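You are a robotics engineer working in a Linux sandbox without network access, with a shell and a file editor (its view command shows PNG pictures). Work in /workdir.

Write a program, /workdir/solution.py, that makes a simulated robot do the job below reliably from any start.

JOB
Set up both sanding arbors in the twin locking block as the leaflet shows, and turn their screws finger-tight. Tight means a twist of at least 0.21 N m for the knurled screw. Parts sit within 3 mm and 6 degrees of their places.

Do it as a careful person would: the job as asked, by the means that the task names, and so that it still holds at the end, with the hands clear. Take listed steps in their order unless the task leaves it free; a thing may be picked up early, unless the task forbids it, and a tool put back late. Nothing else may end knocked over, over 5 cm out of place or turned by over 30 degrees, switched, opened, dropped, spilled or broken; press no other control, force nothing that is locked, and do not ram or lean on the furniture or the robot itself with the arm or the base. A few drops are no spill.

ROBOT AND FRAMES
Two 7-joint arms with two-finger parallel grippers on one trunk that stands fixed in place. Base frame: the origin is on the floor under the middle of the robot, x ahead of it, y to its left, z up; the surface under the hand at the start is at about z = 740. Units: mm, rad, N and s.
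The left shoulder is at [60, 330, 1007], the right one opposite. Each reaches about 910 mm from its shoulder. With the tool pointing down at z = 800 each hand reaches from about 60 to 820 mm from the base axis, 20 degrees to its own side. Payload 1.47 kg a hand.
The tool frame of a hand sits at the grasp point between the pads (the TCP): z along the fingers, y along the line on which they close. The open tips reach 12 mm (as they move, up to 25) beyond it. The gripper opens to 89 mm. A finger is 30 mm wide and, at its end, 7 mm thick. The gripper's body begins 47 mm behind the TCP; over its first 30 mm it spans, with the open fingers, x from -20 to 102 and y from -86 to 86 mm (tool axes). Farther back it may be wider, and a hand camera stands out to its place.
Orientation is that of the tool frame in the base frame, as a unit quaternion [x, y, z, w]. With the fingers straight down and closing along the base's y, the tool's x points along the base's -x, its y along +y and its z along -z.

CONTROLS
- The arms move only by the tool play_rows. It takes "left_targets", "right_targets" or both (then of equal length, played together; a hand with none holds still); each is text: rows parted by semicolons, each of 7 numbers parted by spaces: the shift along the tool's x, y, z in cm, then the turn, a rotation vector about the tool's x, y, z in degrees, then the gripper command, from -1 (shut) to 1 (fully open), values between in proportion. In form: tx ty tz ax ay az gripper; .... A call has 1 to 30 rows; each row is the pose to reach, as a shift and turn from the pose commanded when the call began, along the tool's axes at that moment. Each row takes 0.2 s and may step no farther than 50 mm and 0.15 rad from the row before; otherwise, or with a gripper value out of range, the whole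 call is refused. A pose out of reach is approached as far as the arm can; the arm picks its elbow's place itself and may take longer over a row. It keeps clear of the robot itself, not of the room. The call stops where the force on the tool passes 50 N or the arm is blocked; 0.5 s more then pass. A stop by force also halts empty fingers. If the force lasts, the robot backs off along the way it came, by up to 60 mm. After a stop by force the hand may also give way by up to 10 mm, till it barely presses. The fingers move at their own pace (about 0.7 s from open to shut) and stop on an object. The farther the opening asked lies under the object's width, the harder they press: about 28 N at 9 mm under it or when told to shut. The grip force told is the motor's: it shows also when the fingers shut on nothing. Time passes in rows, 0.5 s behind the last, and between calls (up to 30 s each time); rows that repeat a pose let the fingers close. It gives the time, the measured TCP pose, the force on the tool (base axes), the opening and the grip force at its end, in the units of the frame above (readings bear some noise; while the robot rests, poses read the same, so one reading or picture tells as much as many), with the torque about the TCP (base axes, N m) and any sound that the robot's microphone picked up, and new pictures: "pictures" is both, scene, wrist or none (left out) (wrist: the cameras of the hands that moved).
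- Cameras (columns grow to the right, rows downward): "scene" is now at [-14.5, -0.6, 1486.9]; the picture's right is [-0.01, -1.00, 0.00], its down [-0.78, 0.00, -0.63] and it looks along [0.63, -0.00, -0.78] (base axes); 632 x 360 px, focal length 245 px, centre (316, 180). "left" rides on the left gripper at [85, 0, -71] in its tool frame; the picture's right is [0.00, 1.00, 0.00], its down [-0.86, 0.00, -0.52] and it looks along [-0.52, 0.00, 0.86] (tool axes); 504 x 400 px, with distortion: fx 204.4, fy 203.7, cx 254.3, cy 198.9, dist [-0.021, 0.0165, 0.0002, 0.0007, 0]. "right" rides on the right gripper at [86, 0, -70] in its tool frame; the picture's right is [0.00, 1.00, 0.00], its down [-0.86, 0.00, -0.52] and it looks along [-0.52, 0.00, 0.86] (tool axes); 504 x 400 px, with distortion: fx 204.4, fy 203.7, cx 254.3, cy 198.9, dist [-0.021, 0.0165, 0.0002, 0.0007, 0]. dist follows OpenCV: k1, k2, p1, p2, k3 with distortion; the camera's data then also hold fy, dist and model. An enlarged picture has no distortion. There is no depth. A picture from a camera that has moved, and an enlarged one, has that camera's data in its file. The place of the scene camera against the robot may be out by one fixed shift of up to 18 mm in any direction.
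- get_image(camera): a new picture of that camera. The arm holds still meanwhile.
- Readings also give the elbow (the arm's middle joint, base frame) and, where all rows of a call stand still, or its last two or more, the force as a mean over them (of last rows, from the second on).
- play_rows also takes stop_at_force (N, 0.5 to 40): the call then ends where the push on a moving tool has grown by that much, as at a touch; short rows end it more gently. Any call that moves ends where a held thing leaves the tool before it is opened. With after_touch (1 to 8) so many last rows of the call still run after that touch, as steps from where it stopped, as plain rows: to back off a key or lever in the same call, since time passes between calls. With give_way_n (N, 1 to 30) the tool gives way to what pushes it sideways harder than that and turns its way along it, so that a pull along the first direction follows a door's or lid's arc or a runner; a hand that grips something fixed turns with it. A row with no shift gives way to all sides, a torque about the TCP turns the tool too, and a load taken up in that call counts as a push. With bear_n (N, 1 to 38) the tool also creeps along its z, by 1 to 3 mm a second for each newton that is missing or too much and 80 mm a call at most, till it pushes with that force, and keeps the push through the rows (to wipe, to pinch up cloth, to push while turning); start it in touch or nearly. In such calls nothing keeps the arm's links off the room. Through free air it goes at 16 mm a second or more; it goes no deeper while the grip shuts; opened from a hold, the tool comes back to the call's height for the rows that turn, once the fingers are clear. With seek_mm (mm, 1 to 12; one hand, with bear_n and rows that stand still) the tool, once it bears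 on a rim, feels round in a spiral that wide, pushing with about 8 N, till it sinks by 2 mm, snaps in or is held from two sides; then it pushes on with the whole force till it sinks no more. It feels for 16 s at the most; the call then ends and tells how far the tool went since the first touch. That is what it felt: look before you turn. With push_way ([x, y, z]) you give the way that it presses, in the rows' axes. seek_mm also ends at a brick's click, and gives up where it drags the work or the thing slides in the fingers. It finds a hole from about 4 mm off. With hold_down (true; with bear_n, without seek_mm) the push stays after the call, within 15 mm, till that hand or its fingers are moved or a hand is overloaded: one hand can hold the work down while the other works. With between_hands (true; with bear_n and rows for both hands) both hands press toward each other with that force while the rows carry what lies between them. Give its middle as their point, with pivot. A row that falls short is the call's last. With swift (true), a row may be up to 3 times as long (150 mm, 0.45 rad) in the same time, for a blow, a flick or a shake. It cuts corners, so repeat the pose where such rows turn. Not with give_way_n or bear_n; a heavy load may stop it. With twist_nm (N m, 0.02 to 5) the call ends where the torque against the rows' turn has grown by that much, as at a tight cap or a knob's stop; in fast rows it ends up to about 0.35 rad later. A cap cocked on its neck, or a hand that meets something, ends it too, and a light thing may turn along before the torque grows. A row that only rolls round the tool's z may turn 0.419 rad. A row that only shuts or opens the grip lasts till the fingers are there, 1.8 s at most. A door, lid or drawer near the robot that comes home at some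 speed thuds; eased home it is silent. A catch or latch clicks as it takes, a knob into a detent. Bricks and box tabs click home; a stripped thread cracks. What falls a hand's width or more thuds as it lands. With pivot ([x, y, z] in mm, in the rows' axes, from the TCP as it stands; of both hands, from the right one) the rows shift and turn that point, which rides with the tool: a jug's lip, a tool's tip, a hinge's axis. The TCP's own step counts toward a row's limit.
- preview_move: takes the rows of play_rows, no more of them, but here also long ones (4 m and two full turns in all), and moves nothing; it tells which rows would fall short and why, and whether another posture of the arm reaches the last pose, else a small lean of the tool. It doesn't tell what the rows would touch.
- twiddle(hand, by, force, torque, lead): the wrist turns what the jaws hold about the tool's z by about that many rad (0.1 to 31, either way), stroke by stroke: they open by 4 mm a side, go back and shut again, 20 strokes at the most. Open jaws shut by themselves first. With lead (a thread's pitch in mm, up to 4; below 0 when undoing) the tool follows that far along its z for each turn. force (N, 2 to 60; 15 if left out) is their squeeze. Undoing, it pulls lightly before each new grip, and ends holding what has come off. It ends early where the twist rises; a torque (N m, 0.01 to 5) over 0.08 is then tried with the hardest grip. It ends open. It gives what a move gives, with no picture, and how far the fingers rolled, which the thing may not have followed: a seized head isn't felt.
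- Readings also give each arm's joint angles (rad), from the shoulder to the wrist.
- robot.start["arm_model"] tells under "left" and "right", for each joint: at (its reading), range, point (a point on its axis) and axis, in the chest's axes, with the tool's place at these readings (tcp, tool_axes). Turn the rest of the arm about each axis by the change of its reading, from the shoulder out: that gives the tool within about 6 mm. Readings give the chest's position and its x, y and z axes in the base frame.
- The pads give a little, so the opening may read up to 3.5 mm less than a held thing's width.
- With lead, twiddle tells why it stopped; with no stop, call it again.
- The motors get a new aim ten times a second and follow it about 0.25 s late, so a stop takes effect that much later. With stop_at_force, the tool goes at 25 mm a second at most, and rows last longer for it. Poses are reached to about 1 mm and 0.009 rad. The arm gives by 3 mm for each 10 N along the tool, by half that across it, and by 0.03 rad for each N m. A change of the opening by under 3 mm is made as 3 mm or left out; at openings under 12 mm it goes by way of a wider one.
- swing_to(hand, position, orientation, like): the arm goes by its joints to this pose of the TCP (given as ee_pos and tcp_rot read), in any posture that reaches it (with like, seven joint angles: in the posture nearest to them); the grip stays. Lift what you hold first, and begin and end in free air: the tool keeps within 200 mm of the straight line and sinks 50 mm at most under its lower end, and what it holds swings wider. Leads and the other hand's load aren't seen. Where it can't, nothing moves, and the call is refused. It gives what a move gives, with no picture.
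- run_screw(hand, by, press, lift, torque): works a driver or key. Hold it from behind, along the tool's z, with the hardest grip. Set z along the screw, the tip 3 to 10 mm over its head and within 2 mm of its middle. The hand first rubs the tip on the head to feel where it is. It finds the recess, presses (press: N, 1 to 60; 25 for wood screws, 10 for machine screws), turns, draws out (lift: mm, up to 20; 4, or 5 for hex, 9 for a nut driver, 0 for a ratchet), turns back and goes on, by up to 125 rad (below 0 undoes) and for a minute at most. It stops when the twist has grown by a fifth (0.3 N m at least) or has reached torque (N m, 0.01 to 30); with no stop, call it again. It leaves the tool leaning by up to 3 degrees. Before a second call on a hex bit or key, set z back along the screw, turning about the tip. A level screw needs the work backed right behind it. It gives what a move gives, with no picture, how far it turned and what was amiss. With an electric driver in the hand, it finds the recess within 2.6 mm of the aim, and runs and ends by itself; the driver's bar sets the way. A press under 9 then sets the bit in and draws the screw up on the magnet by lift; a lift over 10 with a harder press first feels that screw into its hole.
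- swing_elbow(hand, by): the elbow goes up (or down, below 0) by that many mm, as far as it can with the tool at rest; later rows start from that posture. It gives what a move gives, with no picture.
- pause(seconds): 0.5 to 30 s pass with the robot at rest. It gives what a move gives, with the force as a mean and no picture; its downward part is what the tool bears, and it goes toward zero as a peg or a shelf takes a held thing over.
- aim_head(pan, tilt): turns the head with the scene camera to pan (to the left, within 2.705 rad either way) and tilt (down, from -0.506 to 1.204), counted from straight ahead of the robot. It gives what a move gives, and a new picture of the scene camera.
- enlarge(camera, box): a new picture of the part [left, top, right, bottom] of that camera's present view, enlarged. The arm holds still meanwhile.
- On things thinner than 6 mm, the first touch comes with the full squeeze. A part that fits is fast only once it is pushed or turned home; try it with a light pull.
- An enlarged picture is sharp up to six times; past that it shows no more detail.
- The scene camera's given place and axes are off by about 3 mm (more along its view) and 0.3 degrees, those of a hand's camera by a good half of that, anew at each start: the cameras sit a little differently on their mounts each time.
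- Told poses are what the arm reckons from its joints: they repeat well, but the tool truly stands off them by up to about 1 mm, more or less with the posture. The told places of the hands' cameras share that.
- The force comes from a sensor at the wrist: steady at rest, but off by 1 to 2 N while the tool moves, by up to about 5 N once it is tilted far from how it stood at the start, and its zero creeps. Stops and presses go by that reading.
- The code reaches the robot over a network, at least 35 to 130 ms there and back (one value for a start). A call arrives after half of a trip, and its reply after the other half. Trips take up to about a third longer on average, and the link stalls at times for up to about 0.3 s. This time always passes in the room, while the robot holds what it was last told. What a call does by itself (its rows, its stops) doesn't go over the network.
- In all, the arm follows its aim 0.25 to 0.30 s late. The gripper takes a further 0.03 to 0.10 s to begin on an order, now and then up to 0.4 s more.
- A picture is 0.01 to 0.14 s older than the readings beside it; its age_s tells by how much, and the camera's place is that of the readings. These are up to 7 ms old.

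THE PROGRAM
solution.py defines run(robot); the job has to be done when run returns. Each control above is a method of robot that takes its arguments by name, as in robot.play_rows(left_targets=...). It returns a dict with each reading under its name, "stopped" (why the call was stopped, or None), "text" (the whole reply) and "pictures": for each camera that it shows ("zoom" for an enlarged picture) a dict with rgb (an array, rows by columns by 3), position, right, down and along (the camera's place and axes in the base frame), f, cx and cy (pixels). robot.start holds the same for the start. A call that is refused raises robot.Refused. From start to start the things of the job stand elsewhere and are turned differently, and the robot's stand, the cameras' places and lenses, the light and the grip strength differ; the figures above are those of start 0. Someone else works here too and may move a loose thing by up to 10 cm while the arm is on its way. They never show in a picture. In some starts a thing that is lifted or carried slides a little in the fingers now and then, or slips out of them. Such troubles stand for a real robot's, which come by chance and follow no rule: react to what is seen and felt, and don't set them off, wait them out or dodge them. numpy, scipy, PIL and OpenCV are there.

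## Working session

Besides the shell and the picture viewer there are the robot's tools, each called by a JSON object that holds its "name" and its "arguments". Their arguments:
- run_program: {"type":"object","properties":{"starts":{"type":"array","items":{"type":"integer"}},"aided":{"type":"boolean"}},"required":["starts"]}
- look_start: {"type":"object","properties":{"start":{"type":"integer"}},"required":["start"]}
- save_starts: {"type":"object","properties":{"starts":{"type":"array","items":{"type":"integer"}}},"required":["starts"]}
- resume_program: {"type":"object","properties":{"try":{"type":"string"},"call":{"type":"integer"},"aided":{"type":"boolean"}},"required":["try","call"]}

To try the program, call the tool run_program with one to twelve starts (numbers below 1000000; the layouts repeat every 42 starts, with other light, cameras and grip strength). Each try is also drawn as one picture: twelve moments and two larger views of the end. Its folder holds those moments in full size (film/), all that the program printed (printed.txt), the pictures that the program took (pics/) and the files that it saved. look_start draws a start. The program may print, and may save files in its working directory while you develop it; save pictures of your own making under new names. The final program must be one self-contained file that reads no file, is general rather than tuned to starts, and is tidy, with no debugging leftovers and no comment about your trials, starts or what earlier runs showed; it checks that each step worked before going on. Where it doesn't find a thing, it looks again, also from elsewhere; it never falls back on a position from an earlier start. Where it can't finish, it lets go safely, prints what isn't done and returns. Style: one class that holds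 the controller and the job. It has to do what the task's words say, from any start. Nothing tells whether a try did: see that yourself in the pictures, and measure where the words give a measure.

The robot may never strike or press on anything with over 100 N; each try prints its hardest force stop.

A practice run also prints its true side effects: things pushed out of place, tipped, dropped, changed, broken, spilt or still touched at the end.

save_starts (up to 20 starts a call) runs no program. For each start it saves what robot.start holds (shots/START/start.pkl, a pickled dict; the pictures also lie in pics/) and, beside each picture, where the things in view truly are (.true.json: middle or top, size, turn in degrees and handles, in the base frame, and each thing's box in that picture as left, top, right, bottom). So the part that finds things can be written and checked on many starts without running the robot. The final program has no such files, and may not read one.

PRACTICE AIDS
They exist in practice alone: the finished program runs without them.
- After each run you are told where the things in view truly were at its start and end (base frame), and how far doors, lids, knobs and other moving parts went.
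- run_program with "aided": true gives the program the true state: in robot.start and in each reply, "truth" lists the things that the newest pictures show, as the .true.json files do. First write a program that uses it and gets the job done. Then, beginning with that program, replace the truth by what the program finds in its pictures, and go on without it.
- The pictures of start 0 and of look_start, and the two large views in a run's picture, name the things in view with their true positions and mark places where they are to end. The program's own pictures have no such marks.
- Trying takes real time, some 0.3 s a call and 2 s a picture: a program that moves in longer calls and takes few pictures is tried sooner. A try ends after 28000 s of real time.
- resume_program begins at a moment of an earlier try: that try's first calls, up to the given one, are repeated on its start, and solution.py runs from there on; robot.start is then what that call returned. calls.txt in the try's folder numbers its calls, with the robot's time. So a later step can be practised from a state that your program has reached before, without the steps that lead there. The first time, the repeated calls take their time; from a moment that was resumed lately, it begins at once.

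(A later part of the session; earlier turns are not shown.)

```bash
cd /workdir && ls -la . dev && cat dev/main.py
```

```text
.:
total 40
drwxr-xr-x  7 agent agent 4096 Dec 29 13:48 .
drwxr-xr-x 22 root  root  4096 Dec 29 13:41 ..
drwxr-xr-x  2 agent agent 4096 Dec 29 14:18 dev
drwxr-xr-x  2 agent agent 4096 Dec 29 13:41 pics
drwxr-xr-x 18 agent agent 4096 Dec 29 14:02 runs
drwxr-xr-x 22 agent agent 4096 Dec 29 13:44 shots
-rw-r--r--  1 agent agent 5161 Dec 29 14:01 solution.py
drwxr-xr-x  3 agent agent 4096 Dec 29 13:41 start0

dev:
total 76
drwxr-xr-x 2 agent agent  4096 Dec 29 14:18 .
drwxr-xr-x 7 agent agent  4096 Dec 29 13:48 ..
-rw-r--r-- 1 agent agent  2712 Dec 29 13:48 base.py
-rwxr-xr-x 1 agent agent   180 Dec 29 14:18 build.sh
-rw-r--r-- 1 agent agent  1341 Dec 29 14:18 dbg.py
-rw-r--r-- 1 agent agent 47322 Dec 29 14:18 main.py
-rw-r--r-- 1 agent agent   644 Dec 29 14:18 off.py
-rw-r--r-- 1 agent agent  1656 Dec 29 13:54 vis.py
"""Sets up the two sanding arbors in the twin locking block as the leaflet shows.

Lengths are in mm and angles in degrees unless a name says otherwise.
"""
import cv2
import numpy as np
from scipy.ndimage import gaussian_filter1d, maximum_filter, uniform_filter1d
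from scipy.optimize import least_squares
from scipy.spatial.transform import Rotation

TABLE = 740.0
UP = np.array([0.0, 0.0, 1.0])
DOWN = np.diag([-1.0, 1.0, -1.0])
SIDE = {"left": 1.0, "right": -1.0}

# Loose parts. rims: (radius, depth under the top) of the edges that show from above.
# band: the radii between which the top has its colour.
# tint: that colour against the table's, as logarithms (brightness, red/green, blue/green).
DRUM_RIMS = ((11.15, 0), (16.75, 0))
PARTS = {
    "red drum": dict(width=56, height=20, rims=DRUM_RIMS, band=(19, 25), tint=(0.0, 0.41, 0.06)),
    "blue drum": dict(width=56, height=20, rims=DRUM_RIMS, band=(19, 25), tint=(0.1, -0.43, 0.6)),
    "green drum": dict(width=56, height=18, rims=DRUM_RIMS, band=(19, 25), tint=(0.0, -0.52, -0.16)),
    "bearing": dict(width=50, height=12, rims=((11.2, 0), (21.35, 0), (24.15, 0)), band=(16, 19.5),
                    tint=(0.15, 0.28, -0.42)),
    "silver ring": dict(width=36, height=9, rims=((11.15, 0), (17.25, 0)), band=(12.7, 16),
                        tint=(0.4, -0.2, 0.22)),
    "black ring": dict(width=36, height=15, rims=((11.15, 0), (17.85, 0), (17.85, 14.5)), band=(12.7, 16),
                       tint=(-0.7, -0.1, 0.15)),
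    "washer": dict(width=34, height=10, rims=((4.45, 0), (16.2, 0)), band=(7, 14), tint=(0.0, 0.0, -0.75)),
    "screw": dict(width=28, height=17, rims=((3.1, 0), (13.75, 0), (13.75, 17)), band=(6, 11),
                  tint=(-0.7, -0.1, 0.15)),
}
# The leaflet's steps 3 to 5, in their order.
RECIPE = (("A", "black ring"), ("A", "bearing"), ("B", "silver ring"), ("B", "blue drum"),
          ("A", "silver ring"), ("A", "red drum"), ("B", "silver ring"), ("B", "green drum"),
          ("A", "washer"), ("B", "washer"))

SOCKET_RIMS = ((16.3, 0), (20.75, 0))
SOCKET_Z = TABLE + 88
SOCKET_PITCH = 132.0
SPINDLE_RIMS = ((4.97, 0), (9.55, 0))
COLLAR_RIMS = ((18.3, 59.5),)
SPINDLE_LENGTH = 59.5
ARBOR_LENGTH = 171.0
ARBOR_STAND_TOP = TABLE + 181     # top of an arbor that stands in its stand
ARBOR_SEATED_TOP = TABLE + 189    # and of one that is locked in the block
SCREW_STAND_TOP = TABLE + 43      # top of a screw that stands in its stand
SCREW_LENGTH = 37.0
THREAD_PITCH = 1.25
TIGHT_NM = 0.3
TRAVEL_Z = TABLE + 270


class Setback(Exception):
    """A step did not work and may be tried again."""


class Dropped(Setback):
    """The thing is no longer between the fingers."""


class GiveUp(Exception):
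    """The job cannot be carried on."""


class ArborJob:
    """Controls both arms, reads their cameras and carries out the leaflet's steps."""

    def __init__(self, robot):
        self.robot = robot
        self.state = robot.start
        self.aim = {hand: self.pose(hand) for hand in SIDE}
        self.opening = {hand: 89.0 for hand in SIDE}
        self.held = {hand: None for hand in SIDE}
        self.roll_zero = {hand: self.state[hand + "_joint angles"][6] for hand in SIDE}
        self.mount = {hand: self.read_mount(hand) for hand in SIDE}
        self.camera_error = {hand: np.zeros(6) for hand in SIDE}
        self.table_colour = {}
        self.sockets = {}
        self.spindles = {hand: {} for hand in SIDE}
        self.stacks = {"A": [], "B": []}
        self.things = []
        self.stands = {}
        self.to_do = []

    # ------------------------------------------------------------------ moving

    def pose(self, hand):
        return (np.array(self.state[hand + "_ee_pos"], float),
                Rotation.from_quat(self.state[hand + "_tcp_rot"]).as_matrix())

    def place_of(self, hand):
        return self.pose(hand)[0]

    @staticmethod
    def turn(axis, degrees):
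        return Rotation.from_euler(axis, degrees, degrees=True).as_matrix()

    def yaw_of(self, hand):
        """The hand's turn about the vertical, with the full turns counted by the last joint."""
        closing = self.aim[hand][1][:, 1]
        yaw = np.degrees(np.arctan2(-closing[0], closing[1]))
        by_joint = SIDE[hand] * np.degrees(self.state[hand + "_joint angles"][6] - self.roll_zero[hand])
        return yaw + 360 * np.round((by_joint - yaw) / 360)

    @staticmethod
    def tip_length(opening):
        """How far the finger tips reach beyond the TCP at this opening."""
        return float(np.interp(opening, (22, 36, 48, 57, 66, 89), (25.3, 24.5, 23.1, 21.7, 19.8, 12.7)))

    def play(self, hand, poses, **options):
        """Plays poses given in the base frame; returns why the call stopped, or None."""
        start, start_rot = self.aim[hand]
        grip = np.clip(self.opening[hand] / 44.5 - 1, -1, 1)
        rows = []
        for place, rot in poses:
            shift = start_rot.T @ (place - start) / 10
            twist = Rotation.from_matrix(start_rot.T @ rot).as_rotvec(degrees=True)
            rows.append(" ".join(f"{value:.4f}" for value in (*shift, *twist, grip)))
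        self.state = self.robot.play_rows(**{hand + "_targets": "; ".join(rows)}, **options)
        (place, rot), (wanted, wanted_rot) = self.pose(hand), poses[-1]
        miss = Rotation.from_matrix(wanted_rot.T @ rot).as_rotvec()
        if self.state["stopped"] or np.linalg.norm(place - wanted) > 2.5 or np.linalg.norm(miss) > 0.03:
            self.aim[hand] = place, rot
        else:
            self.aim[hand] = (wanted + 0.35 * (place - wanted),
                              wanted_rot @ Rotation.from_rotvec(0.35 * miss).as_matrix())
        self.dbg_state(hand, options)  #DBG
        if self.held[hand] and self.state[hand + "_grip_width"] < 0.6 * self.held[hand]:
            self.held[hand] = None
            raise Dropped("it slipped out of the fingers")
        return self.state["stopped"]

    def glide(self, hand, place, yaw=None, lean=0.0, step=40.0, **options):
        """Goes in a straight line; lean tips the hand about its closing line."""
        start, start_rot = self.aim[hand]
        place = np.asarray(place, float)
        swing = 0.0 if yaw is None else yaw - self.yaw_of(hand)
        end_rot = start_rot if yaw is None else self.turn("z", yaw) @ DOWN @ self.turn("y", lean)
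        rest = Rotation.from_matrix(start_rot.T @ self.turn("z", -swing) @ end_rot).as_rotvec()
        angle = abs(np.radians(swing)) + np.linalg.norm(rest)
        count = int(np.ceil(max(np.linalg.norm(place - start) / step, angle / 0.135, 1e-3)))
        paces = np.array([0.35, 0.7] + [1.0] * (count - 1) + [0.7, 0.35]) if count > 2 else np.ones(count)
        poses = [(start + share * (place - start),
                  self.turn("z", share * swing) @ start_rot @ Rotation.from_rotvec(share * rest).as_matrix())
                 for share in np.cumsum(paces) / paces.sum()]
        for first in range(0, len(poses), 20):
            stopped = self.play(hand, poses[first:first + 20], **options)
            if stopped:
                return stopped
        return None

    def move(self, hand, place, yaw=None, lean=0.0, step=40.0):
        """A move through free air, which has to arrive."""
        for _ in range(3):
            stopped = self.glide(hand, place, yaw, lean, step)
            if stopped and "force" in stopped:
                break
            turned = yaw is None or abs(self.yaw_of(hand) - yaw) < 3
            if turned and np.linalg.norm(self.place_of(hand) - place) < 3:
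                return
        raise Setback(f"the {hand} hand did not get where it was sent")

    def stay(self, hand, rows=1, **options):
        return self.play(hand, [self.aim[hand]] * rows, **options)

    def lower(self, hand, z, force, step=5.0):
        """Goes straight down to z or to a touch; returns how far above z it ended."""
        self.glide(hand, [*self.aim[hand][0][:2], z], step=step, stop_at_force=force)
        return self.place_of(hand)[2] - z

    def rise(self, hand, z, step=30.0):
        if self.place_of(hand)[2] < z - 2:
            self.move(hand, [*self.aim[hand][0][:2], z], step=step)

    def travel(self, hand, place, yaw=0.0, lean=0.0, over=TRAVEL_Z):
        """Goes up, across and down; the other hand leaves the bench first."""
        other = "left" if hand == "right" else "right"
        if SIDE[hand] * (place[1] - self.place_of(other)[1]) < 360 or SIDE[hand] * place[1] < 150:
            self.park(other)
        if np.linalg.norm(self.place_of(hand)[:2] - place[:2]) > 45 or abs(self.yaw_of(hand) - yaw) > 10:
            self.rise(hand, over)
            if place[2] < over:
                self.move(hand, [*place[:2], over], yaw, lean)
        self.move(hand, place, yaw, lean)

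    def park(self, hand):
        rest = np.array([360.0, 400.0 * SIDE[hand], TRAVEL_Z + 70])
        if np.linalg.norm(self.place_of(hand) - rest) > 20:
            self.rise(hand, TRAVEL_Z)
            self.move(hand, rest, 0.0)

    def set_fingers(self, hand, opening):
        self.held[hand] = None
        self.opening[hand] = opening
        self.stay(hand, 2)

    def grasp(self, hand, width):
        """Shuts the fingers and checks that a thing of this width is between them."""
        self.set_fingers(hand, 0.0)
        found = self.state[hand + "_grip_width"]
        if not 0.85 * width - 1 < found < width + 2:
            self.set_fingers(hand, width + 14)
            raise Setback("the fingers did not close on it")
        self.held[hand] = width

    # ----------------------------------------------------------------- cameras

    def read_mount(self, hand):
        """The hand camera's place and axes in the tool frame."""
        picture = self.robot.start["pictures"][hand]
        place, rot = self.pose(hand)
        axes = np.array([picture["right"], picture["down"], picture["along"]], float)
        return dict(place=rot.T @ (np.array(picture["position"]) - place), axes=axes @ rot,
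                    f=picture["f"], cx=picture["cx"], cy=picture["cy"], size=picture["rgb"].shape[1::-1])

    def picture(self, hand, point, span):
        """An enlarged picture from a hand's camera that shows about span mm round the point."""
        mount, (place, rot) = self.mount[hand], self.pose(hand)
        ray = mount["axes"] @ (rot.T @ (np.asarray(point) - place) - mount["place"])
        middle = np.array([mount["cx"], mount["cy"]]) + mount["f"] * ray[:2] / ray[2]
        size = np.array(mount["size"], float)
        half = size / 2 * np.clip(span * mount["f"] / ray[2] / size[1], 1 / 6, 0.9)
        middle = np.clip(middle, half, size - half)
        box = [int(round(value)) for value in (*(middle - half), *(middle + half))]
        taken = self.robot.enlarge(camera=hand, box=box)["pictures"]["zoom"]
        self.dbg_pic(hand, taken)  #DBG
        return self.make_view(hand, taken)

    def make_view(self, hand, taken):
        mount = self.mount[hand]
        axes = np.array([taken["right"], taken["down"], taken["along"]], float)
        rot = axes.T @ mount["axes"]
        error = self.camera_error[hand]
        rgb = np.asarray(taken["rgb"], np.float32)
        return dict(hand=hand, rgb=rgb, tone=cv2.GaussianBlur(np.log(rgb + 25), (0, 0), 0.7), rot=rot,
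                    tcp=np.array(taken["position"]) - rot @ mount["place"],
                    eye=np.array(taken["position"]) + rot @ error[:3],
                    axes=axes @ Rotation.from_rotvec(rot @ error[3:]).as_matrix().T,
                    f=taken["f"], centre=np.array([taken["cx"], taken["cy"]]) - 0.5)

    @staticmethod
    def project(view, points):
        rays = (np.asarray(points) - view["eye"]) @ view["axes"].T
        return (view["centre"] + view["f"] * rays[..., :2] / np.maximum(rays[..., 2:], 1.0)).astype(np.float32)

    def sample(self, view, points, layer="tone"):
        """Picture values at a two-dimensional array of points, and which of these are in view."""
        pixels = self.project(view, points)
        inside = ((pixels >= 2) & (pixels <= np.array(view["rgb"].shape[1::-1]) - 3)).all(-1)
        return cv2.remap(view[layer], pixels, None, cv2.INTER_LINEAR, borderMode=cv2.BORDER_REPLICATE), inside

    @staticmethod
    def pixel_size(view, point):
        return float((np.asarray(point) - view["eye"]) @ view["axes"][2] / view["f"])

    @staticmethod
    def rings_of_points(centre, radii, count=36, rot=np.eye(3)):
        angles = np.arange(count) * 2 * np.pi / count
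        spokes = np.stack([np.cos(angles), np.sin(angles), np.zeros(count)], 1) @ rot.T
        return np.asarray(centre) + spokes[:, None] * np.asarray(radii, float)[:, None]

    def edge_field(self, view, centre, half, cell):
        """Edge directions (as doubled angles, scaled to at most 1) in a level plane."""
        steps = [np.arange(-count, count + 1) * cell for count in np.ceil(np.asarray(half) / cell).astype(int)]
        grid = np.stack([*np.meshgrid(*steps, indexing="ij"), np.zeros((len(steps[0]), len(steps[1])))], -1)
        flat, inside = self.sample(view, grid + centre)
        flat = cv2.GaussianBlur(flat, (0, 0), 0.8)
        gx, gy = cv2.Sobel(flat, cv2.CV_32F, 0, 1), cv2.Sobel(flat, cv2.CV_32F, 1, 0)
        xx, yy, xy = (gx * gx).sum(-1), (gy * gy).sum(-1), (gx * gy).sum(-1)
        floor = 4 * np.median((xx + yy)[inside]) + 0.002 if inside.any() else 1.0
        scale = inside / (xx + yy + floor)
        return ((xx - yy) * scale).astype(np.float32), (2 * xy * scale).astype(np.float32), grid[..., :2]

    def match_rims(self, view, centre, reach, rims, least):
        """Places within reach of centre where level circles fit the edges: (score, place), best first."""
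        centre = np.asarray(centre, float)
        cell = max(self.pixel_size(view, centre), 0.3) if np.max(reach) < 60 else 0.8
        border = max(radius for radius, _ in rims) + 2 * cell
        total = 0.0
        for depth in {depth for _, depth in rims}:
            along, across, grid = self.edge_field(view, centre - depth * UP, np.full(2, border) + reach, cell)
            span = np.arange(-int(border / cell), int(border / cell) + 1) * cell
< truncated lines 308-615 >
...sample(view, points.reshape(-1, len(offsets), 3))[0].reshape(len(yaws), len(along), -1, 3)
            slope = gaussian_filter1d(values, 2.0, axis=2, order=1)
            ends = [np.linalg.norm(piece.mean(1), axis=2) for piece in np.split(slope, 4, axis=1)]
            scores += (np.minimum(np.linalg.norm(slope.mean(1), axis=2), 1.5 * np.min(ends, 0)) ** 2).sum(1)
        scores = gaussian_filter1d(scores, 1.5)
        best = int(np.argmax(scores))
        rival = scores[np.abs(yaws - yaws[best]) > 15].max()
        return (yaws[best] + 90) % 180 - 90, float(scores[best] / rival)

    def look_at_arbor(self, hand, top, yaw, reach):
        """Measures an arbor's top and the turn of its flats from close by."""
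        self.travel(hand, top + self.turn("z", yaw) @ [-25.0, 0.0, 50.0], yaw)
        view = self.picture(hand, top - 42 * UP, 110)
        fit = self.locate(view, top, reach, SPINDLE_RIMS, z_doubt=2.0, least=0.5)
        if fit is None:
            raise Setback("the arbor is not where it was")
        flats, clarity = self.flats_yaw(view, fit[0])
        self.log("flats", flats, clarity)  #DBG
        return fit[0], flats

    def take_arbor(self, hand):
        """Grips an arbor in the stand; returns the turn of its flats against the hand."""
        if not self.search(lambda: self.known("arbor")):
            raise GiveUp("no arbor is to be seen")
        arbor = min(self.known("arbor"), key=lambda thing: thing["top"][0])
        self.opening[hand] = 50.0
        try:
            top, flats = self.look_at_arbor(hand, arbor["top"], 0.0, 12)
            yaw = float(np.clip(flats, -15, 70))
            top, flats = self.look_at_arbor(hand, top, yaw, 5)
            yaw = float(np.clip(flats, 0, 70))
            self.travel(hand, top + 40 * UP, yaw)
            if self.lower(hand, top[2] - 26, 8) > 3:
                raise Setback("the fingers met something on the way down")
            self.grasp(hand, 22)
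        finally:
            self.things = [thing for thing in self.things if thing is not arbor]
        return flats - self.yaw_of(hand), top

    def seat_arbor(self, name):
        hand = "left"
        self.travel(hand, self.sockets[name] + [0, 0, TRAVEL_Z - SOCKET_Z])
        fit = self.locate(self.picture(hand, self.sockets[name], 70), self.sockets[name], 6, SOCKET_RIMS)
        if fit is None:
            raise Setback(f"socket {name} is not free")
        socket = self.sockets[name] = fit[0]
        flats, top = self.take_arbor(hand)
        below = top[2] - self.place_of(hand)[2]
        self.rise(hand, TRAVEL_Z + 5, step=15)
        yaw = self.block_yaw() - flats
        self.travel(hand, np.array([*socket[:2], TRAVEL_Z + 5]), yaw)
        view = self.picture(hand, self.place_of(hand) + below * UP, 45)
        fit = self.locate(view, view["tcp"] + below * UP, 8, SPINDLE_RIMS, z_doubt=3.0, tilt_doubt=2.0)
        offset = fit[0] - view["tcp"] if fit else below * UP
        self.log("arbor in hand", offset)  #DBG
        self.move(hand, [*(socket - offset)[:2], TRAVEL_Z - 5], yaw)
        seated = ARBOR_SEATED_TOP - offset[2]
        left = self.lower(hand, seated - 4, 12) - 4
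        self.log("arbor left", left)  #DBG
        for twist in (0, 6, -6, 14, -14, 25, -25):
            if left < 2.0:
                break
            self.glide(hand, self.aim[hand][0], yaw + twist, bear_n=8, give_way_n=3, twist_nm=0.4)
            self.stay(hand, 6, bear_n=8, give_way_n=3)
            left = self.place_of(hand)[2] - seated
            self.log("arbor twist", twist, left)  #DBG
        self.set_fingers(hand, 50.0)
        self.rise(hand, ARBOR_SEATED_TOP + 50)
        top, flats = self.look_at_arbor(hand, np.array([*socket[:2], ARBOR_SEATED_TOP]), 0.0, 5)
        self.log("arbor seated", top, flats)  #DBG

    # -------------------------------------------------------------- calibration

    def calibrate(self, hand):
        """Finds how the hand's camera truly sits by looking at one spindle from several sides."""
        name = "A" if hand == "left" else "B"
        top = np.array([*self.sockets[name][:2], ARBOR_SEATED_TOP])
        self.opening[hand] = 60.0
        self.camera_error[hand] = np.zeros(6)
        sights = []
        for turn, height in ((0, 90), (0, 38), (55, 38), (110, 38), (110, 90)):
            self.travel(hand, top + height * UP, SIDE[hand] * turn, over=top[2] + 36)
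            self.stay(hand)
            view = self.picture(hand, top, 40)
            fit = self.locate(view, top, 7, SPINDLE_RIMS, z_doubt=1.9, least=0.5)
            if fit:
                sights.append((view, fit[0] - view["eye"]))
        if len(sights) < 4:
            raise Setback(f"the top of arbor {name} is not to be seen")

        def residuals(values):
            misses = []
            for view, ray in sights:
                ray = Rotation.from_rotvec(view["rot"] @ values[3:6]).apply(ray)
                miss = top + values[6:] - view["eye"] - view["rot"] @ values[:3] - ray
                range_miss = miss @ ray / (ray @ ray) * ray
                misses.extend((miss - range_miss) / 0.15 + range_miss / 1.0)
            return np.r_[misses, values[:3] / 1.5, values[3:6] / 0.003, values[8] / 0.5]

        result = least_squares(residuals, np.zeros(9), loss="soft_l1", x_scale=[1] * 3 + [0.01] * 3 + [1] * 3)
        self.log("calib", hand, result.x[:3], np.degrees(result.x[3:6]), top + result.x[6:], result.fun)  #DBG
        self.camera_error[hand] = result.x[:6]
        self.spindles[hand][name] = top + result.x[6:]
        other = "B" if name == "A" else "A"
        self.spindles[hand][other] = self.spindles[hand][name] + self.sockets[other] - self.sockets[name]

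    # -------------------------------------------------------------- loose parts

    def choose(self, kind, refused):
        """The part of this kind, and the hand, with which the grasp is easiest."""
        choices = []
        for thing in self.known(kind):
            across = self.in_block_frame(thing["top"])[1]
            for hand in SIDE:
                if SIDE[hand] * across > (-60 if kind != "screw" else -20):
                    z = self.grip_height(kind, thing["top"][2])
                    merit = self.plan_grasp(hand, thing, z, PARTS[kind]["width"], refused)[0]
                    choices.append((merit + np.clip(SIDE[hand] * across / 30, -2, 1), hand, thing))
        return max(choices, key=lambda choice: choice[0])[1:]

    def take_part(self, kind, refused):
        """Picks a part up; returns the hand, and the middle of the part's top in the tool frame."""
        part = PARTS[kind]
        if not self.search(lambda: self.known(kind)):
            raise GiveUp(f"no {kind} is to be seen")
        hand, thing = self.choose(kind, refused)
        if not self.spindles[hand]:
            self.calibrate(hand)
        self.opening[hand] = 89.0
        last = thing["top"]
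        self.travel(hand, np.array([*last[:2], TRAVEL_Z]))
        self.take_stock(self.picture(hand, last, 290), last, np.array([140.0, 160.0]))
        thing = min(self.known(kind), key=lambda other: np.linalg.norm(other["top"] - last), default=None)
        if thing is None or np.linalg.norm(thing["top"] - last) > 25:
            raise Setback(f"the {kind} is no longer there")
        z = self.grip_height(kind, thing["top"][2])
        merit, yaw, self.opening[hand] = self.plan_grasp(hand, thing, z, part["width"], refused)
        self.log("plan", kind, hand, merit, yaw, self.opening[hand])  #DBG
        hover = max(z + 45, TABLE + 75)
        self.move(hand, [*thing["top"][:2], TRAVEL_Z - 20], yaw)
        self.move(hand, [*thing["top"][:2], hover + 50], yaw)
        if self.lower(hand, hover, 8, step=8) > 3:
            refused.append((hand, yaw))
            raise Setback("the hand met something on the way down")
        view = self.picture(hand, thing["top"], part["width"] + 25)
        fit = self.locate(view, thing["top"], 9, part["rims"], z_doubt=0.5, least=0.2)
        if fit is None or self.tint_share(view, fit[0], part["band"], kind) < 0.7:
            raise Setback(f"the {kind} is no longer there")
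        top = thing["top"] = np.array([*fit[0][:2], thing["top"][2]])
        self.move(hand, [*top[:2], hover - 8], yaw)
        if self.lower(hand, z, 6) > 2:
            refused.append((hand, yaw))
            raise Setback("the fingers met something on the way down")
        self.grasp(hand, part["width"])
        self.things = [other for other in self.things if other is not thing]
        place, rot = self.pose(hand)
        return hand, rot.T @ (fit[0] - place) * [1, 0, 1]

    def view_held(self, hand, kind, expected):
        """The middle of a held part's top and its axis, both in the tool frame."""
        part = PARTS[kind]
        place, rot = self.pose(hand)
        view = self.picture(hand, place + rot @ expected - part["height"] / 3 * UP, part["width"] + 22)
        fit = self.locate(view, view["tcp"] + view["rot"] @ expected, 6, part["rims"], 2.0, 3.0, least=0.2)
        if fit is None:
            self.log("NOT SEEN IN HAND")  #DBG
            return expected, -UP
        top, axis = view["rot"].T @ (fit[0] - view["tcp"]), view["rot"].T @ fit[1]
        self.log("held", kind, "expected", expected, "seen", top, "tilt", np.degrees(axis[0]).round(1), round(fit[2], 2))  #DBG
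        return top, axis

    def stack_height(self, name):
        return sum(PARTS[kind]["height"] for kind in self.stacks[name])

    def stack_top(self, hand, name):
        return self.spindles[hand][name] + (self.stack_height(name) - SPINDLE_LENGTH) * UP

    def line_up(self, hand, name, kind, held, mouth, mouth_rims, length):
        """Brings the held part's lower end just over the mouth; returns the TCP's height over that end."""
        yaw = SIDE[hand] * 5
        self.rise(hand, TRAVEL_Z - 50, step=25)
        hover = mouth[2] + 58 + length + held[2]
        self.travel(hand, np.array([*mouth[:2], hover]), yaw, over=min(hover, TRAVEL_Z))
        self.stay(hand)
        fit = self.locate(self.picture(hand, mouth, 45), mouth, 4, mouth_rims, least=0.4)
        if fit is None:
            raise Setback(f"the top of arbor {name} is not to be seen")
        self.log("mouth", fit[0] - mouth)  #DBG
        top, axis = self.view_held(hand, kind, held)
        lean = np.degrees(np.arcsin(axis[0]))
        lean = lean if abs(lean) > 1.5 else 0.0
        rot = self.turn("z", yaw) @ DOWN @ self.turn("y", -lean)
        end = rot @ top - length * UP
        self.move(hand, fit[0] - end + 6 * UP, yaw, -lean, step=20)
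        return -end[2]

    def put_on(self, name, kind, refused):
        part = PARTS[kind]
        hand, held = self.take_part(kind, refused)
        spindle = self.spindles[hand][name]
        above = self.line_up(hand, name, kind, held, spindle, SPINDLE_RIMS, part["height"])
        seated = self.stack_top(hand, name)[2] + above
        left = self.lower(hand, seated - 2.5, 7) - 2.5
        self.log("left", left)  #DBG
        for _ in range(2):
            if left > 1.5:
                self.stay(hand, 3, bear_n=8, seek_mm=3)
                left = self.place_of(hand)[2] - seated
                self.log("left after seek", left)  #DBG
        self.set_fingers(hand, part["width"] + 12)
        self.move(hand, spindle + 50 * UP, SIDE[hand] * 5, step=20)
        top = self.stack_top(hand, name) + part["height"] * UP
        view = self.picture(hand, top, part["width"] + 25)
        fit = self.locate(view, top, 4, part["rims"], z_doubt=2.0, least=0.2)
        self.log("placed", kind, fit and fit[0] - top, self.tint_share(view, top, part["band"], kind))  #DBG
        self.stacks[name].append(kind)

    # ------------------------------------------------------------------- screws

    def screw_down(self, name, refused):
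        part = PARTS["screw"]
        hand, held = self.take_part("screw", refused)
        washer = self.stack_top(hand, name)
        above = self.line_up(hand, name, "screw", held, washer, PARTS["washer"]["rims"], SCREW_LENGTH)
        depth = washer[2] + above - self.place_of(hand)[2]
        self.lower(hand, washer[2] + above - 16, 5, step=3)
        depth = washer[2] + above - self.place_of(hand)[2]
        self.log("screw depth", depth)  #DBG
        if depth < 10:
            self.stay(hand, 3, bear_n=6, seek_mm=3)
            depth = washer[2] + above - self.place_of(hand)[2]
            self.log("screw depth after seek", depth)  #DBG
        top = washer + (SCREW_LENGTH - depth) * UP
        for _ in range(6):
            self.held[hand] = None
            self.state = self.robot.twiddle(hand=hand, by=31, force=15, torque=TIGHT_NM, lead=THREAD_PITCH)
            self.aim[hand] = self.pose(hand)
            self.opening[hand] = self.state[hand + "_grip_width"]
            self.dbg_state(hand, self.state.get("fingers rolled"))  #DBG
            tight = "twist" in (self.state["stopped"] or "")
            fit = self.locate(self.picture(hand, top, 55), top, 4, part["rims"], z_doubt=3.0, least=0.2)
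            self.log("screw top", fit and fit[0] - washer)  #DBG
            if tight:
                break
            top = top - self.state["fingers rolled"] / (2 * np.pi) * THREAD_PITCH * UP
            self.move(hand, [*washer[:2], self.grip_height("screw", max(top[2], washer[2] + 17))])
        self.rise(hand, washer[2] + 70)
        self.stacks[name].append("screw")

    # ------------------------------------------------------------------ the job

    def attempt(self, name, kind):
        refused = []
        for _ in range(8):
            try:
                self.log("=== STEP", name, kind)  #DBG
                if kind == "arbor":
                    return self.seat_arbor(name)
                if kind == "screw":
                    return self.screw_down(name, refused)
                return self.put_on(name, kind, refused)
            except Setback as setback:
                reason = setback
                self.log("SETBACK", repr(setback))  #DBG
                for hand in SIDE:
                    self.rise(hand, TRAVEL_Z)
                if isinstance(setback, Dropped):
                    self.dbg_scene()  #DBG
                    self.survey()
        raise GiveUp(f"{kind} for {name}: {reason}")

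    def run(self):
        self.to_do = [("B", "arbor"), ("A", "arbor"), *RECIPE, ("A", "screw"), ("B", "screw")]
        try:
            if not self.search(lambda: self.sockets):
                raise GiveUp("the locking block is not to be seen")
            while self.to_do:
                self.attempt(*self.to_do[0])
                self.to_do.pop(0)
        except (GiveUp, Setback, self.robot.Refused) as trouble:
            print(f"Stopped: {trouble}. Not done: " + ", ".join(f"{kind} on {name}" for name, kind in self.to_do))
        for hand in SIDE:
            self.park(hand)
        self.dbg_scene()  #DBG


def run(robot):
    ArborJob(robot).run()
```

```bash
cd /workdir && cat dev/dbg.py dev/build.sh dev/off.py && cat /tmp/a.py && ls runs
```

```text
np.set_printoptions(precision=2, suppress=True, linewidth=250, legacy='1.25')
_L = open('log.txt', 'w')
def _log(self, *a):
    print('[%d]' % self.state.get('clock', 0), *[round(float(x), 2) if isinstance(x, (float, np.floating)) else x for x in a], file=_L); _L.flush()
def _st(self, h, opt):
    r = self.state
    self.log('  .', h[0], r[h + '_ee_pos'], 'yaw %.0f' % self.yaw_of(h), 'F', r[h + '_ft_force'], 'Tz', r[h + '_torque'][2], 'w', r[h + '_grip_width'], opt or '', (r['stopped'] or '')[:130], r.get('sound', '') or r.get('heard', ''))
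    for k in r:
        if k not in _keys:
            _keys.add(k); self.log('  . newkey', k, str(r[k])[:80])
    for l in r['text'].split('\n'):
        if any(w in l for w in ('sound', 'heard', 'thud', 'click', 'crack')): self.log('SOUND', l)
_keys = set()
_n = [0]
def _pic(self, h, t):
    _n[0] += 1; self.log('  . pic', _n[0], h)
def _scene(self):
    c = self.robot.get_image(camera='scene')['pictures']['scene']
    v = np.array([560, 0, 800.]) - c['position']; z = v @ c['along']
    u, w = c['cx'] + c['f'] * (v @ c['right']) / z, c['cy'] + c['f'] * (v @ c['down']) / z
    self.robot.enlarge(camera='scene', box=[int(u - 110), int(w - 62), int(u + 110), int(w + 62)]); _n[0] += 1
ArborJob.log = _log; ArborJob.dbg_state = _st; ArborJob.dbg_pic = _pic; ArborJob.dbg_scene = _scene
#!/bin/bash
cd /workdir
if [ "$1" = final ]; then grep -v '#DBG$' dev/main.py > solution.py; else cat dev/main.py dev/dbg.py $1 > solution.py; fi
python3 -m py_compile solution.py
import sys,pickle,json,glob,os,time
sys.path.insert(0,'/workdir/dev')
from vis import load,save
from main import *
np.set_printoptions(precision=2,suppress=True,linewidth=220,legacy='1.25')
class R:
    Refused=Exception
def job(start,quiet=False):
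    r=R(); r.start=pickle.load(open(f'/workdir/shots/{start%42}/start.pkl','rb'))
    ArborJob.log=(lambda s,*a:None) if quiet else (lambda s,*a:print(*a))
    j=ArborJob(r); j.to_do=[("B","arbor"),("A","arbor")]; return j
def table(j,v):
    c=v['rgb'].reshape(-1,3)[::7]; l=np.log(c+5)
    m=(abs(l[:,0]-l[:,1]-.26)<.1)&(abs(l[:,2]-l[:,1]+.24)<.1); j.table_colour[v['hand']]=np.median(c[m],0)
import sys; sys.path.insert(0,'/workdir/dev')
from off import *
for s in (9,7,10):
    d=f'/workdir/runs/007_start{s}/'; T=json.load(open(d+'truth.json')); j=job(s,True)
    Z=sorted(glob.glob(d+'pics/*zoom.png'))
    V=[j.make_view(h,load(f)) for h,f in zip(['left','right'],Z)]
    for v in V: table(j,v)
    t=time.time()
    j.sockets=j.find_sockets(j.make_view('left',load(Z[6])),[560,0,740],np.array([250,300.])); print(j.sockets)
    for v,y in zip(V,(200,-200)): j.take_stock(v,np.array([560,y,740.]),np.array([250,300.]))
    print(time.time()-t,[(t['kind'],t['top'][:2].round().tolist(),round(t['score'],2)) for t in j.things])
    for k,t in enumerate([t for t in T if t['name']=='long arbor']):
        for f in Z[2+2*k:4+2*k]:
            v=j.make_view('left',load(f)); fit=j.locate(v,np.array(t['centre'][:2]+[921.]),8,SPINDLE_RIMS,2.0)
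            print('arbor',fit[0]-(t['centre'][:2]+[921]),round(fit[2],2),np.array(j.flats_yaw(v,fit[0])),t['yaw']+90)
    seen=set(); k=7
    for t in T:
        if t['name'] in seen or t['size'][0]>60 or t['name']=='long arbor' or t['centre'][1]>150: continue
        seen.add(t['name']); kind=[n for n in PARTS if n.split()[0] in t['name']][0]
        v=j.make_view('right',load(Z[k])); k+=1; c=np.array(t['centre'][:2]+[t['foot_top_z'][1]])
        fit=j.locate(v,c,9,PARTS[kind]['rims'],2.,3.,least=0)
        print(kind,fit[0]-c,np.degrees(fit[1][0]).round(1),round(fit[2],2),np.nanmedian(j.tints(v,fit[0],PARTS[kind]['band']),0),j.tint_share(v,fit[0],PARTS[kind]['band'],kind))
002_start4
003_start4
004_start0
004_start1
004_start2
004_start3
004_start5
004_start6
004_start7
004_start8
005_start4
006_start4
007_start10
007_start7
007_start9
008_start4
```

```bash
cd /workdir && sed -n 255,450p dev/main.py
```

```text
    def pixel_size(view, point):
        return float((np.asarray(point) - view["eye"]) @ view["axes"][2] / view["f"])

    @staticmethod
    def rings_of_points(centre, radii, count=36, rot=np.eye(3)):
        angles = np.arange(count) * 2 * np.pi / count
        spokes = np.stack([np.cos(angles), np.sin(angles), np.zeros(count)], 1) @ rot.T
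        return np.asarray(centre) + spokes[:, None] * np.asarray(radii, float)[:, None]

    def edge_field(self, view, centre, half, cell):
        """Edge directions (as doubled angles, scaled to at most 1) in a level plane."""
        steps = [np.arange(-count, count + 1) * cell for count in np.ceil(np.asarray(half) / cell).astype(int)]
        grid = np.stack([*np.meshgrid(*steps, indexing="ij"), np.zeros((len(steps[0]), len(steps[1])))], -1)
        flat, inside = self.sample(view, grid + centre)
        flat = cv2.GaussianBlur(flat, (0, 0), 0.8)
        gx, gy = cv2.Sobel(flat, cv2.CV_32F, 0, 1), cv2.Sobel(flat, cv2.CV_32F, 1, 0)
        xx, yy, xy = (gx * gx).sum(-1), (gy * gy).sum(-1), (gx * gy).sum(-1)
        floor = 4 * np.median((xx + yy)[inside]) + 0.002 if inside.any() else 1.0
        scale = inside / (xx + yy + floor)
        return ((xx - yy) * scale).astype(np.float32), (2 * xy * scale).astype(np.float32), grid[..., :2]

    def match_rims(self, view, centre, reach, rims, least):
        """Places within reach of centre where level circles fit the edges: (score, place), best first."""
        centre = np.asarray(centre, float)
        cell = max(self.pixel_size(view, centre), 0.3) if np.max(reach) < 60 else 0.8
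        border = max(radius for radius, _ in rims) + 2 * cell
        total = 0.0
        for depth in {depth for _, depth in rims}:
            along, across, grid = self.edge_field(view, centre - depth * UP, np.full(2, border) + reach, cell)
            span = np.arange(-int(border / cell), int(border / cell) + 1) * cell
            x, y = np.meshgrid(span, span, indexing="ij")
            bands = [np.exp(-((np.hypot(x, y) - radius) / cell) ** 2) for radius, d in rims if d == depth]
            weight, angle = sum(band / band.sum() for band in bands) / len(rims), 2 * np.arctan2(y, x)
            total = total + (cv2.filter2D(along, -1, (weight * np.cos(angle)).astype(np.float32))
                             + cv2.filter2D(across, -1, (weight * np.sin(angle)).astype(np.float32)))
        peaks = (total == maximum_filter(total, 2 * int(4 / cell) + 1)) & (total > least)
        peaks &= (np.abs(grid) <= reach).all(-1)
        found = [(float(score), centre + [*offset, 0.0]) for score, offset in zip(total[peaks], grid[peaks])]
        return sorted(found, key=lambda match: -match[0])

    def rim_points(self, view, centre, rot, rims, reach):
        """The strongest edge near each rim, sector by sector: rows of (x, y, z, radius, depth, weight)."""
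        pixel = self.pixel_size(view, centre)
        step = pixel / 4
        margin, count = 14, int(reach / step) + 1
        offsets = np.arange(-count - margin, count + margin + 1) * step
        rows = []
        for radius, depth in rims:
            middle = centre - depth * rot[:, 2]
            values, inside = self.sample(view, self.rings_of_points(middle, radius + offsets, 240, rot))
            values = uniform_filter1d(values, 5, axis=0, mode="wrap")[::5]
            slope = np.linalg.norm(gaussian_filter1d(values, 4.0, axis=1, order=1), axis=2) * 4
            slope = slope[:, margin:-margin]
            spokes = self.rings_of_points(np.zeros(3), [1.0], 240, rot)[::5, 0]
            for spoke, profile, seen in zip(spokes, slope, inside[::5].all(1)):
                peak = int(np.argmax(profile))
                if seen and 0 < peak < 2 * count:
                    before, top, after = profile[peak - 1:peak + 2]
                    shift = peak - count + 0.5 * (before - after) / min(before - 2 * top + after, -1e-9)
                    rows.append([*(middle + (radius + shift * step) * spoke), radius, depth, min(top / 0.05, 1.0)])
        return np.array(rows).reshape(-1, 6)

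    def fit_rims(self, view, centre, rims, z_doubt=0.0, tilt_doubt=0.0, rot=np.eye(3)):
        """Refines a round thing's pose from its rims; returns its top's middle, axis and the share that fits."""
        centre = np.asarray(centre, float)
        pixel = self.pixel_size(view, centre)
        doubts = np.maximum([z_doubt, np.radians(tilt_doubt)], 1e-4)

        def pose_of(values):
            return centre + values[:3], Rotation.from_rotvec(values[3] * view["rot"][:, 1]).as_matrix() @ rot

        def gaps(values, points):
            top, frame = pose_of(values)
            middles = top - points[:, 4:5] * frame[:, 2]
            rays = points[:, :3] - view["eye"]
            lengths = (middles - view["eye"]) @ frame[:, 2] / (rays @ frame[:, 2])
            return np.linalg.norm(view["eye"] + rays * lengths[:, None] - middles, axis=1) - points[:, 3]

        def residuals(values, points, scale):
            scaled = gaps(values, points) / scale
            return np.r_[points[:, 5] * np.sign(scaled) * np.sqrt(np.log1p(scaled ** 2)), values[2:] / doubts]

        values = np.zeros(4)
        for reach, scale in ((0.6 + 2 * pixel, 2 * pixel), (0.3 + 1.5 * pixel, pixel), (0.2 + 1.5 * pixel, pixel / 2)):
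            points = self.rim_points(view, *pose_of(values), rims, reach)
            if len(points) < 12:
                return centre, rot[:, 2], 0.0
            values = least_squares(residuals, values, args=(points, scale), x_scale=[1, 1, 1, 0.05]).x
        share = points[np.abs(gaps(values, points)) < 0.1 + pixel / 2, 5].sum() / (48 * len(rims))
        top, frame = pose_of(values)
        return top, frame[:, 2], float(share)

    def locate(self, view, centre, reach, rims, z_doubt=0.0, tilt_doubt=0.0, least=0.3):
        """The best fit of these rims near centre as (middle of the top, axis, share), or None."""
        centre = np.asarray(centre, float)
        sight = (centre - view["eye"]) / (centre - view["eye"])[2]
        levels = np.arange(-int(z_doubt), int(z_doubt) + 1) * 2.0
        matches = [match for level in levels
                   for match in self.match_rims(view, centre + level * sight, reach, rims, 0.12)[:2]]
        matches.sort(key=lambda match: -match[0])
        fits = [self.fit_rims(view, place, rims, z_doubt, tilt_doubt) for _, place in matches[:3]]
        best = max(fits, key=lambda fit: fit[2], default=None)
        self.log("locate", centre, "->", best, [round(m[0], 2) for m in matches[:3]])  #DBG
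        return best if best and best[2] >= least else None

    def tints(self, view, centre, band, rot=np.eye(3)):
        """Colours round a circular band, against the table's colour; NaN where out of view."""
        colours, inside = self.sample(view, self.rings_of_points(centre, np.linspace(*band, 5), 24, rot), "rgb")
        logs = np.log((colours.mean(1) + 5) / (self.table_colour[view["hand"]] + 5))
        tints = np.stack([logs.mean(1), logs[:, 0] - logs[:, 1], logs[:, 2] - logs[:, 1]], 1)
        return np.where(inside.all(1)[:, None], tints, np.nan)

    @staticmethod
    def has_tint(tints, kind):
        """Which of these colours belong to a part of this kind."""
        light, red, blue = np.moveaxis(tints, -1, 0)
        if kind == "table":
            return (np.abs(red) < 0.13) & (np.abs(blue) < 0.13) & (light > -0.6) & (light < 0.3)
        if kind == "block":
            return (blue < -0.35) & (light > -0.4)
        if kind in ("black ring", "screw"):
            return (light < -0.35) & (red < 0.03) & (blue > -0.02)
        if kind == "silver ring":
            return (light > -0.25) & (np.hypot(red + 0.19, blue - 0.19) < 0.15)
        _, usual_red, usual_blue = PARTS[kind]["tint"]
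        return np.hypot(red - usual_red, blue - usual_blue) < (0.33 if kind in ("bearing", "washer") else 0.24)

    def tint_share(self, view, centre, band, kind):
        return float(np.mean(self.has_tint(self.tints(view, centre, band), kind)))

    # ----------------------------------------------------------- finding things

    def in_block_frame(self, points):
        """Points as (away from the robot, from socket B toward A, z), from the middle of the block."""
        across = (self.sockets["A"] - self.sockets["B"])[:2]
        across = across / np.linalg.norm(across)
        flat = np.asarray(points)[..., :2] - (self.sockets["A"] + self.sockets["B"])[:2] / 2
        return np.stack([flat @ [across[1], -across[0]], flat @ across, np.asarray(points)[..., 2]], -1)

    def block_yaw(self):
        across = self.sockets["A"] - self.sockets["B"]
        return float(np.degrees(np.arctan2(-across[0], across[1])))

    def is_hidden(self, view, point, margin=0.0):
        """Whether the block, what stands on it or the leaflet lies between the camera and the point."""
        sight = point + np.linspace(0.02, 0.9, 90)[:, None] * (view["eye"] - point)
        return bool(self.fixture_distance(sight).min() < margin)

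    def find_sockets(self, view, centre, reach):
        matches = self.match_rims(view, [*centre[:2], SOCKET_Z], reach, SOCKET_RIMS, 0.25)
        places = [place for _, place in matches if self.tint_share(view, place + 8 * UP, (29, 36), "block") > 0.8
                  and self.tint_share(view, place, (2, 12), "block") < 0.5]
        for left in places:
            for right in places:
                if left[1] - right[1] > 90 and abs(np.linalg.norm(left - right) - SOCKET_PITCH) < 6:
                    return {name: self.fit_rims(view, place, SOCKET_RIMS)[0]
                            for name, place in (("A", left), ("B", right))}
        return None

    def find_arbors(self, view, centre, reach):
        found = []
        for score, place in self.match_rims(view, [*centre[:2], ARBOR_STAND_TOP], reach, SPINDLE_RIMS, 0.4)[:12]:
            face, hole = self.tints(view, place, (6.3, 8.2)), self.tints(view, place, (0.5, 3))
            if np.mean(self.has_tint(face, "silver ring")) > 0.7 and np.mean(face[:, 0] - hole[:, 0]) > 0.3:
                if self.match_rims(view, place, 2.5, COLLAR_RIMS, 0.25):
                    found.append(dict(kind="arbor", top=place, score=score))
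        return found

    def find_parts(self, view, centre, reach):
        found = []
        for kind, part in PARTS.items():
            z = SCREW_STAND_TOP if kind == "screw" else TABLE + part["height"]
            radius = part["width"] / 2
            for score, place in self.match_rims(view, [*centre[:2], z], reach, part["rims"], 0.25)[:40]:
                if self.tint_share(view, place, part["band"], kind) < 0.8 or self.is_hidden(view, place, -2):
                    continue
                if self.tint_share(view, place, (radius + 3, radius + 5), kind) > 0.65:
                    continue
                if kind == "screw" and self.tint_share(view, place, (1, 5), kind) < 0.6:
                    continue
                found.append(dict(kind=kind, top=place, score=score))
        kept = []
        for thing in sorted(found, key=lambda t: (PARTS[t["kind"]]["width"] < 45, -t["score"])):
            if not any(self.covers(view, other, thing["top"]) for other in kept):
                kept.append(thing)
        return kept

    @staticmethod
    def covers(view, thing, point):
        """Whether the line of sight to the point runs through the thing."""
        arbor = thing["kind"] == "arbor"
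        width, height = (44, 100) if arbor else (PARTS[thing["kind"]][key] for key in ("width", "height"))
        sight = (point - view["eye"]) / (point - view["eye"])[2]
        passing = point + (thing["top"][2] - np.linspace(0, height, 6) - point[2])[:, None] * sight
        return bool(np.linalg.norm(passing[:, :2] - thing["top"][:2], axis=1).min() < width / 2)
```

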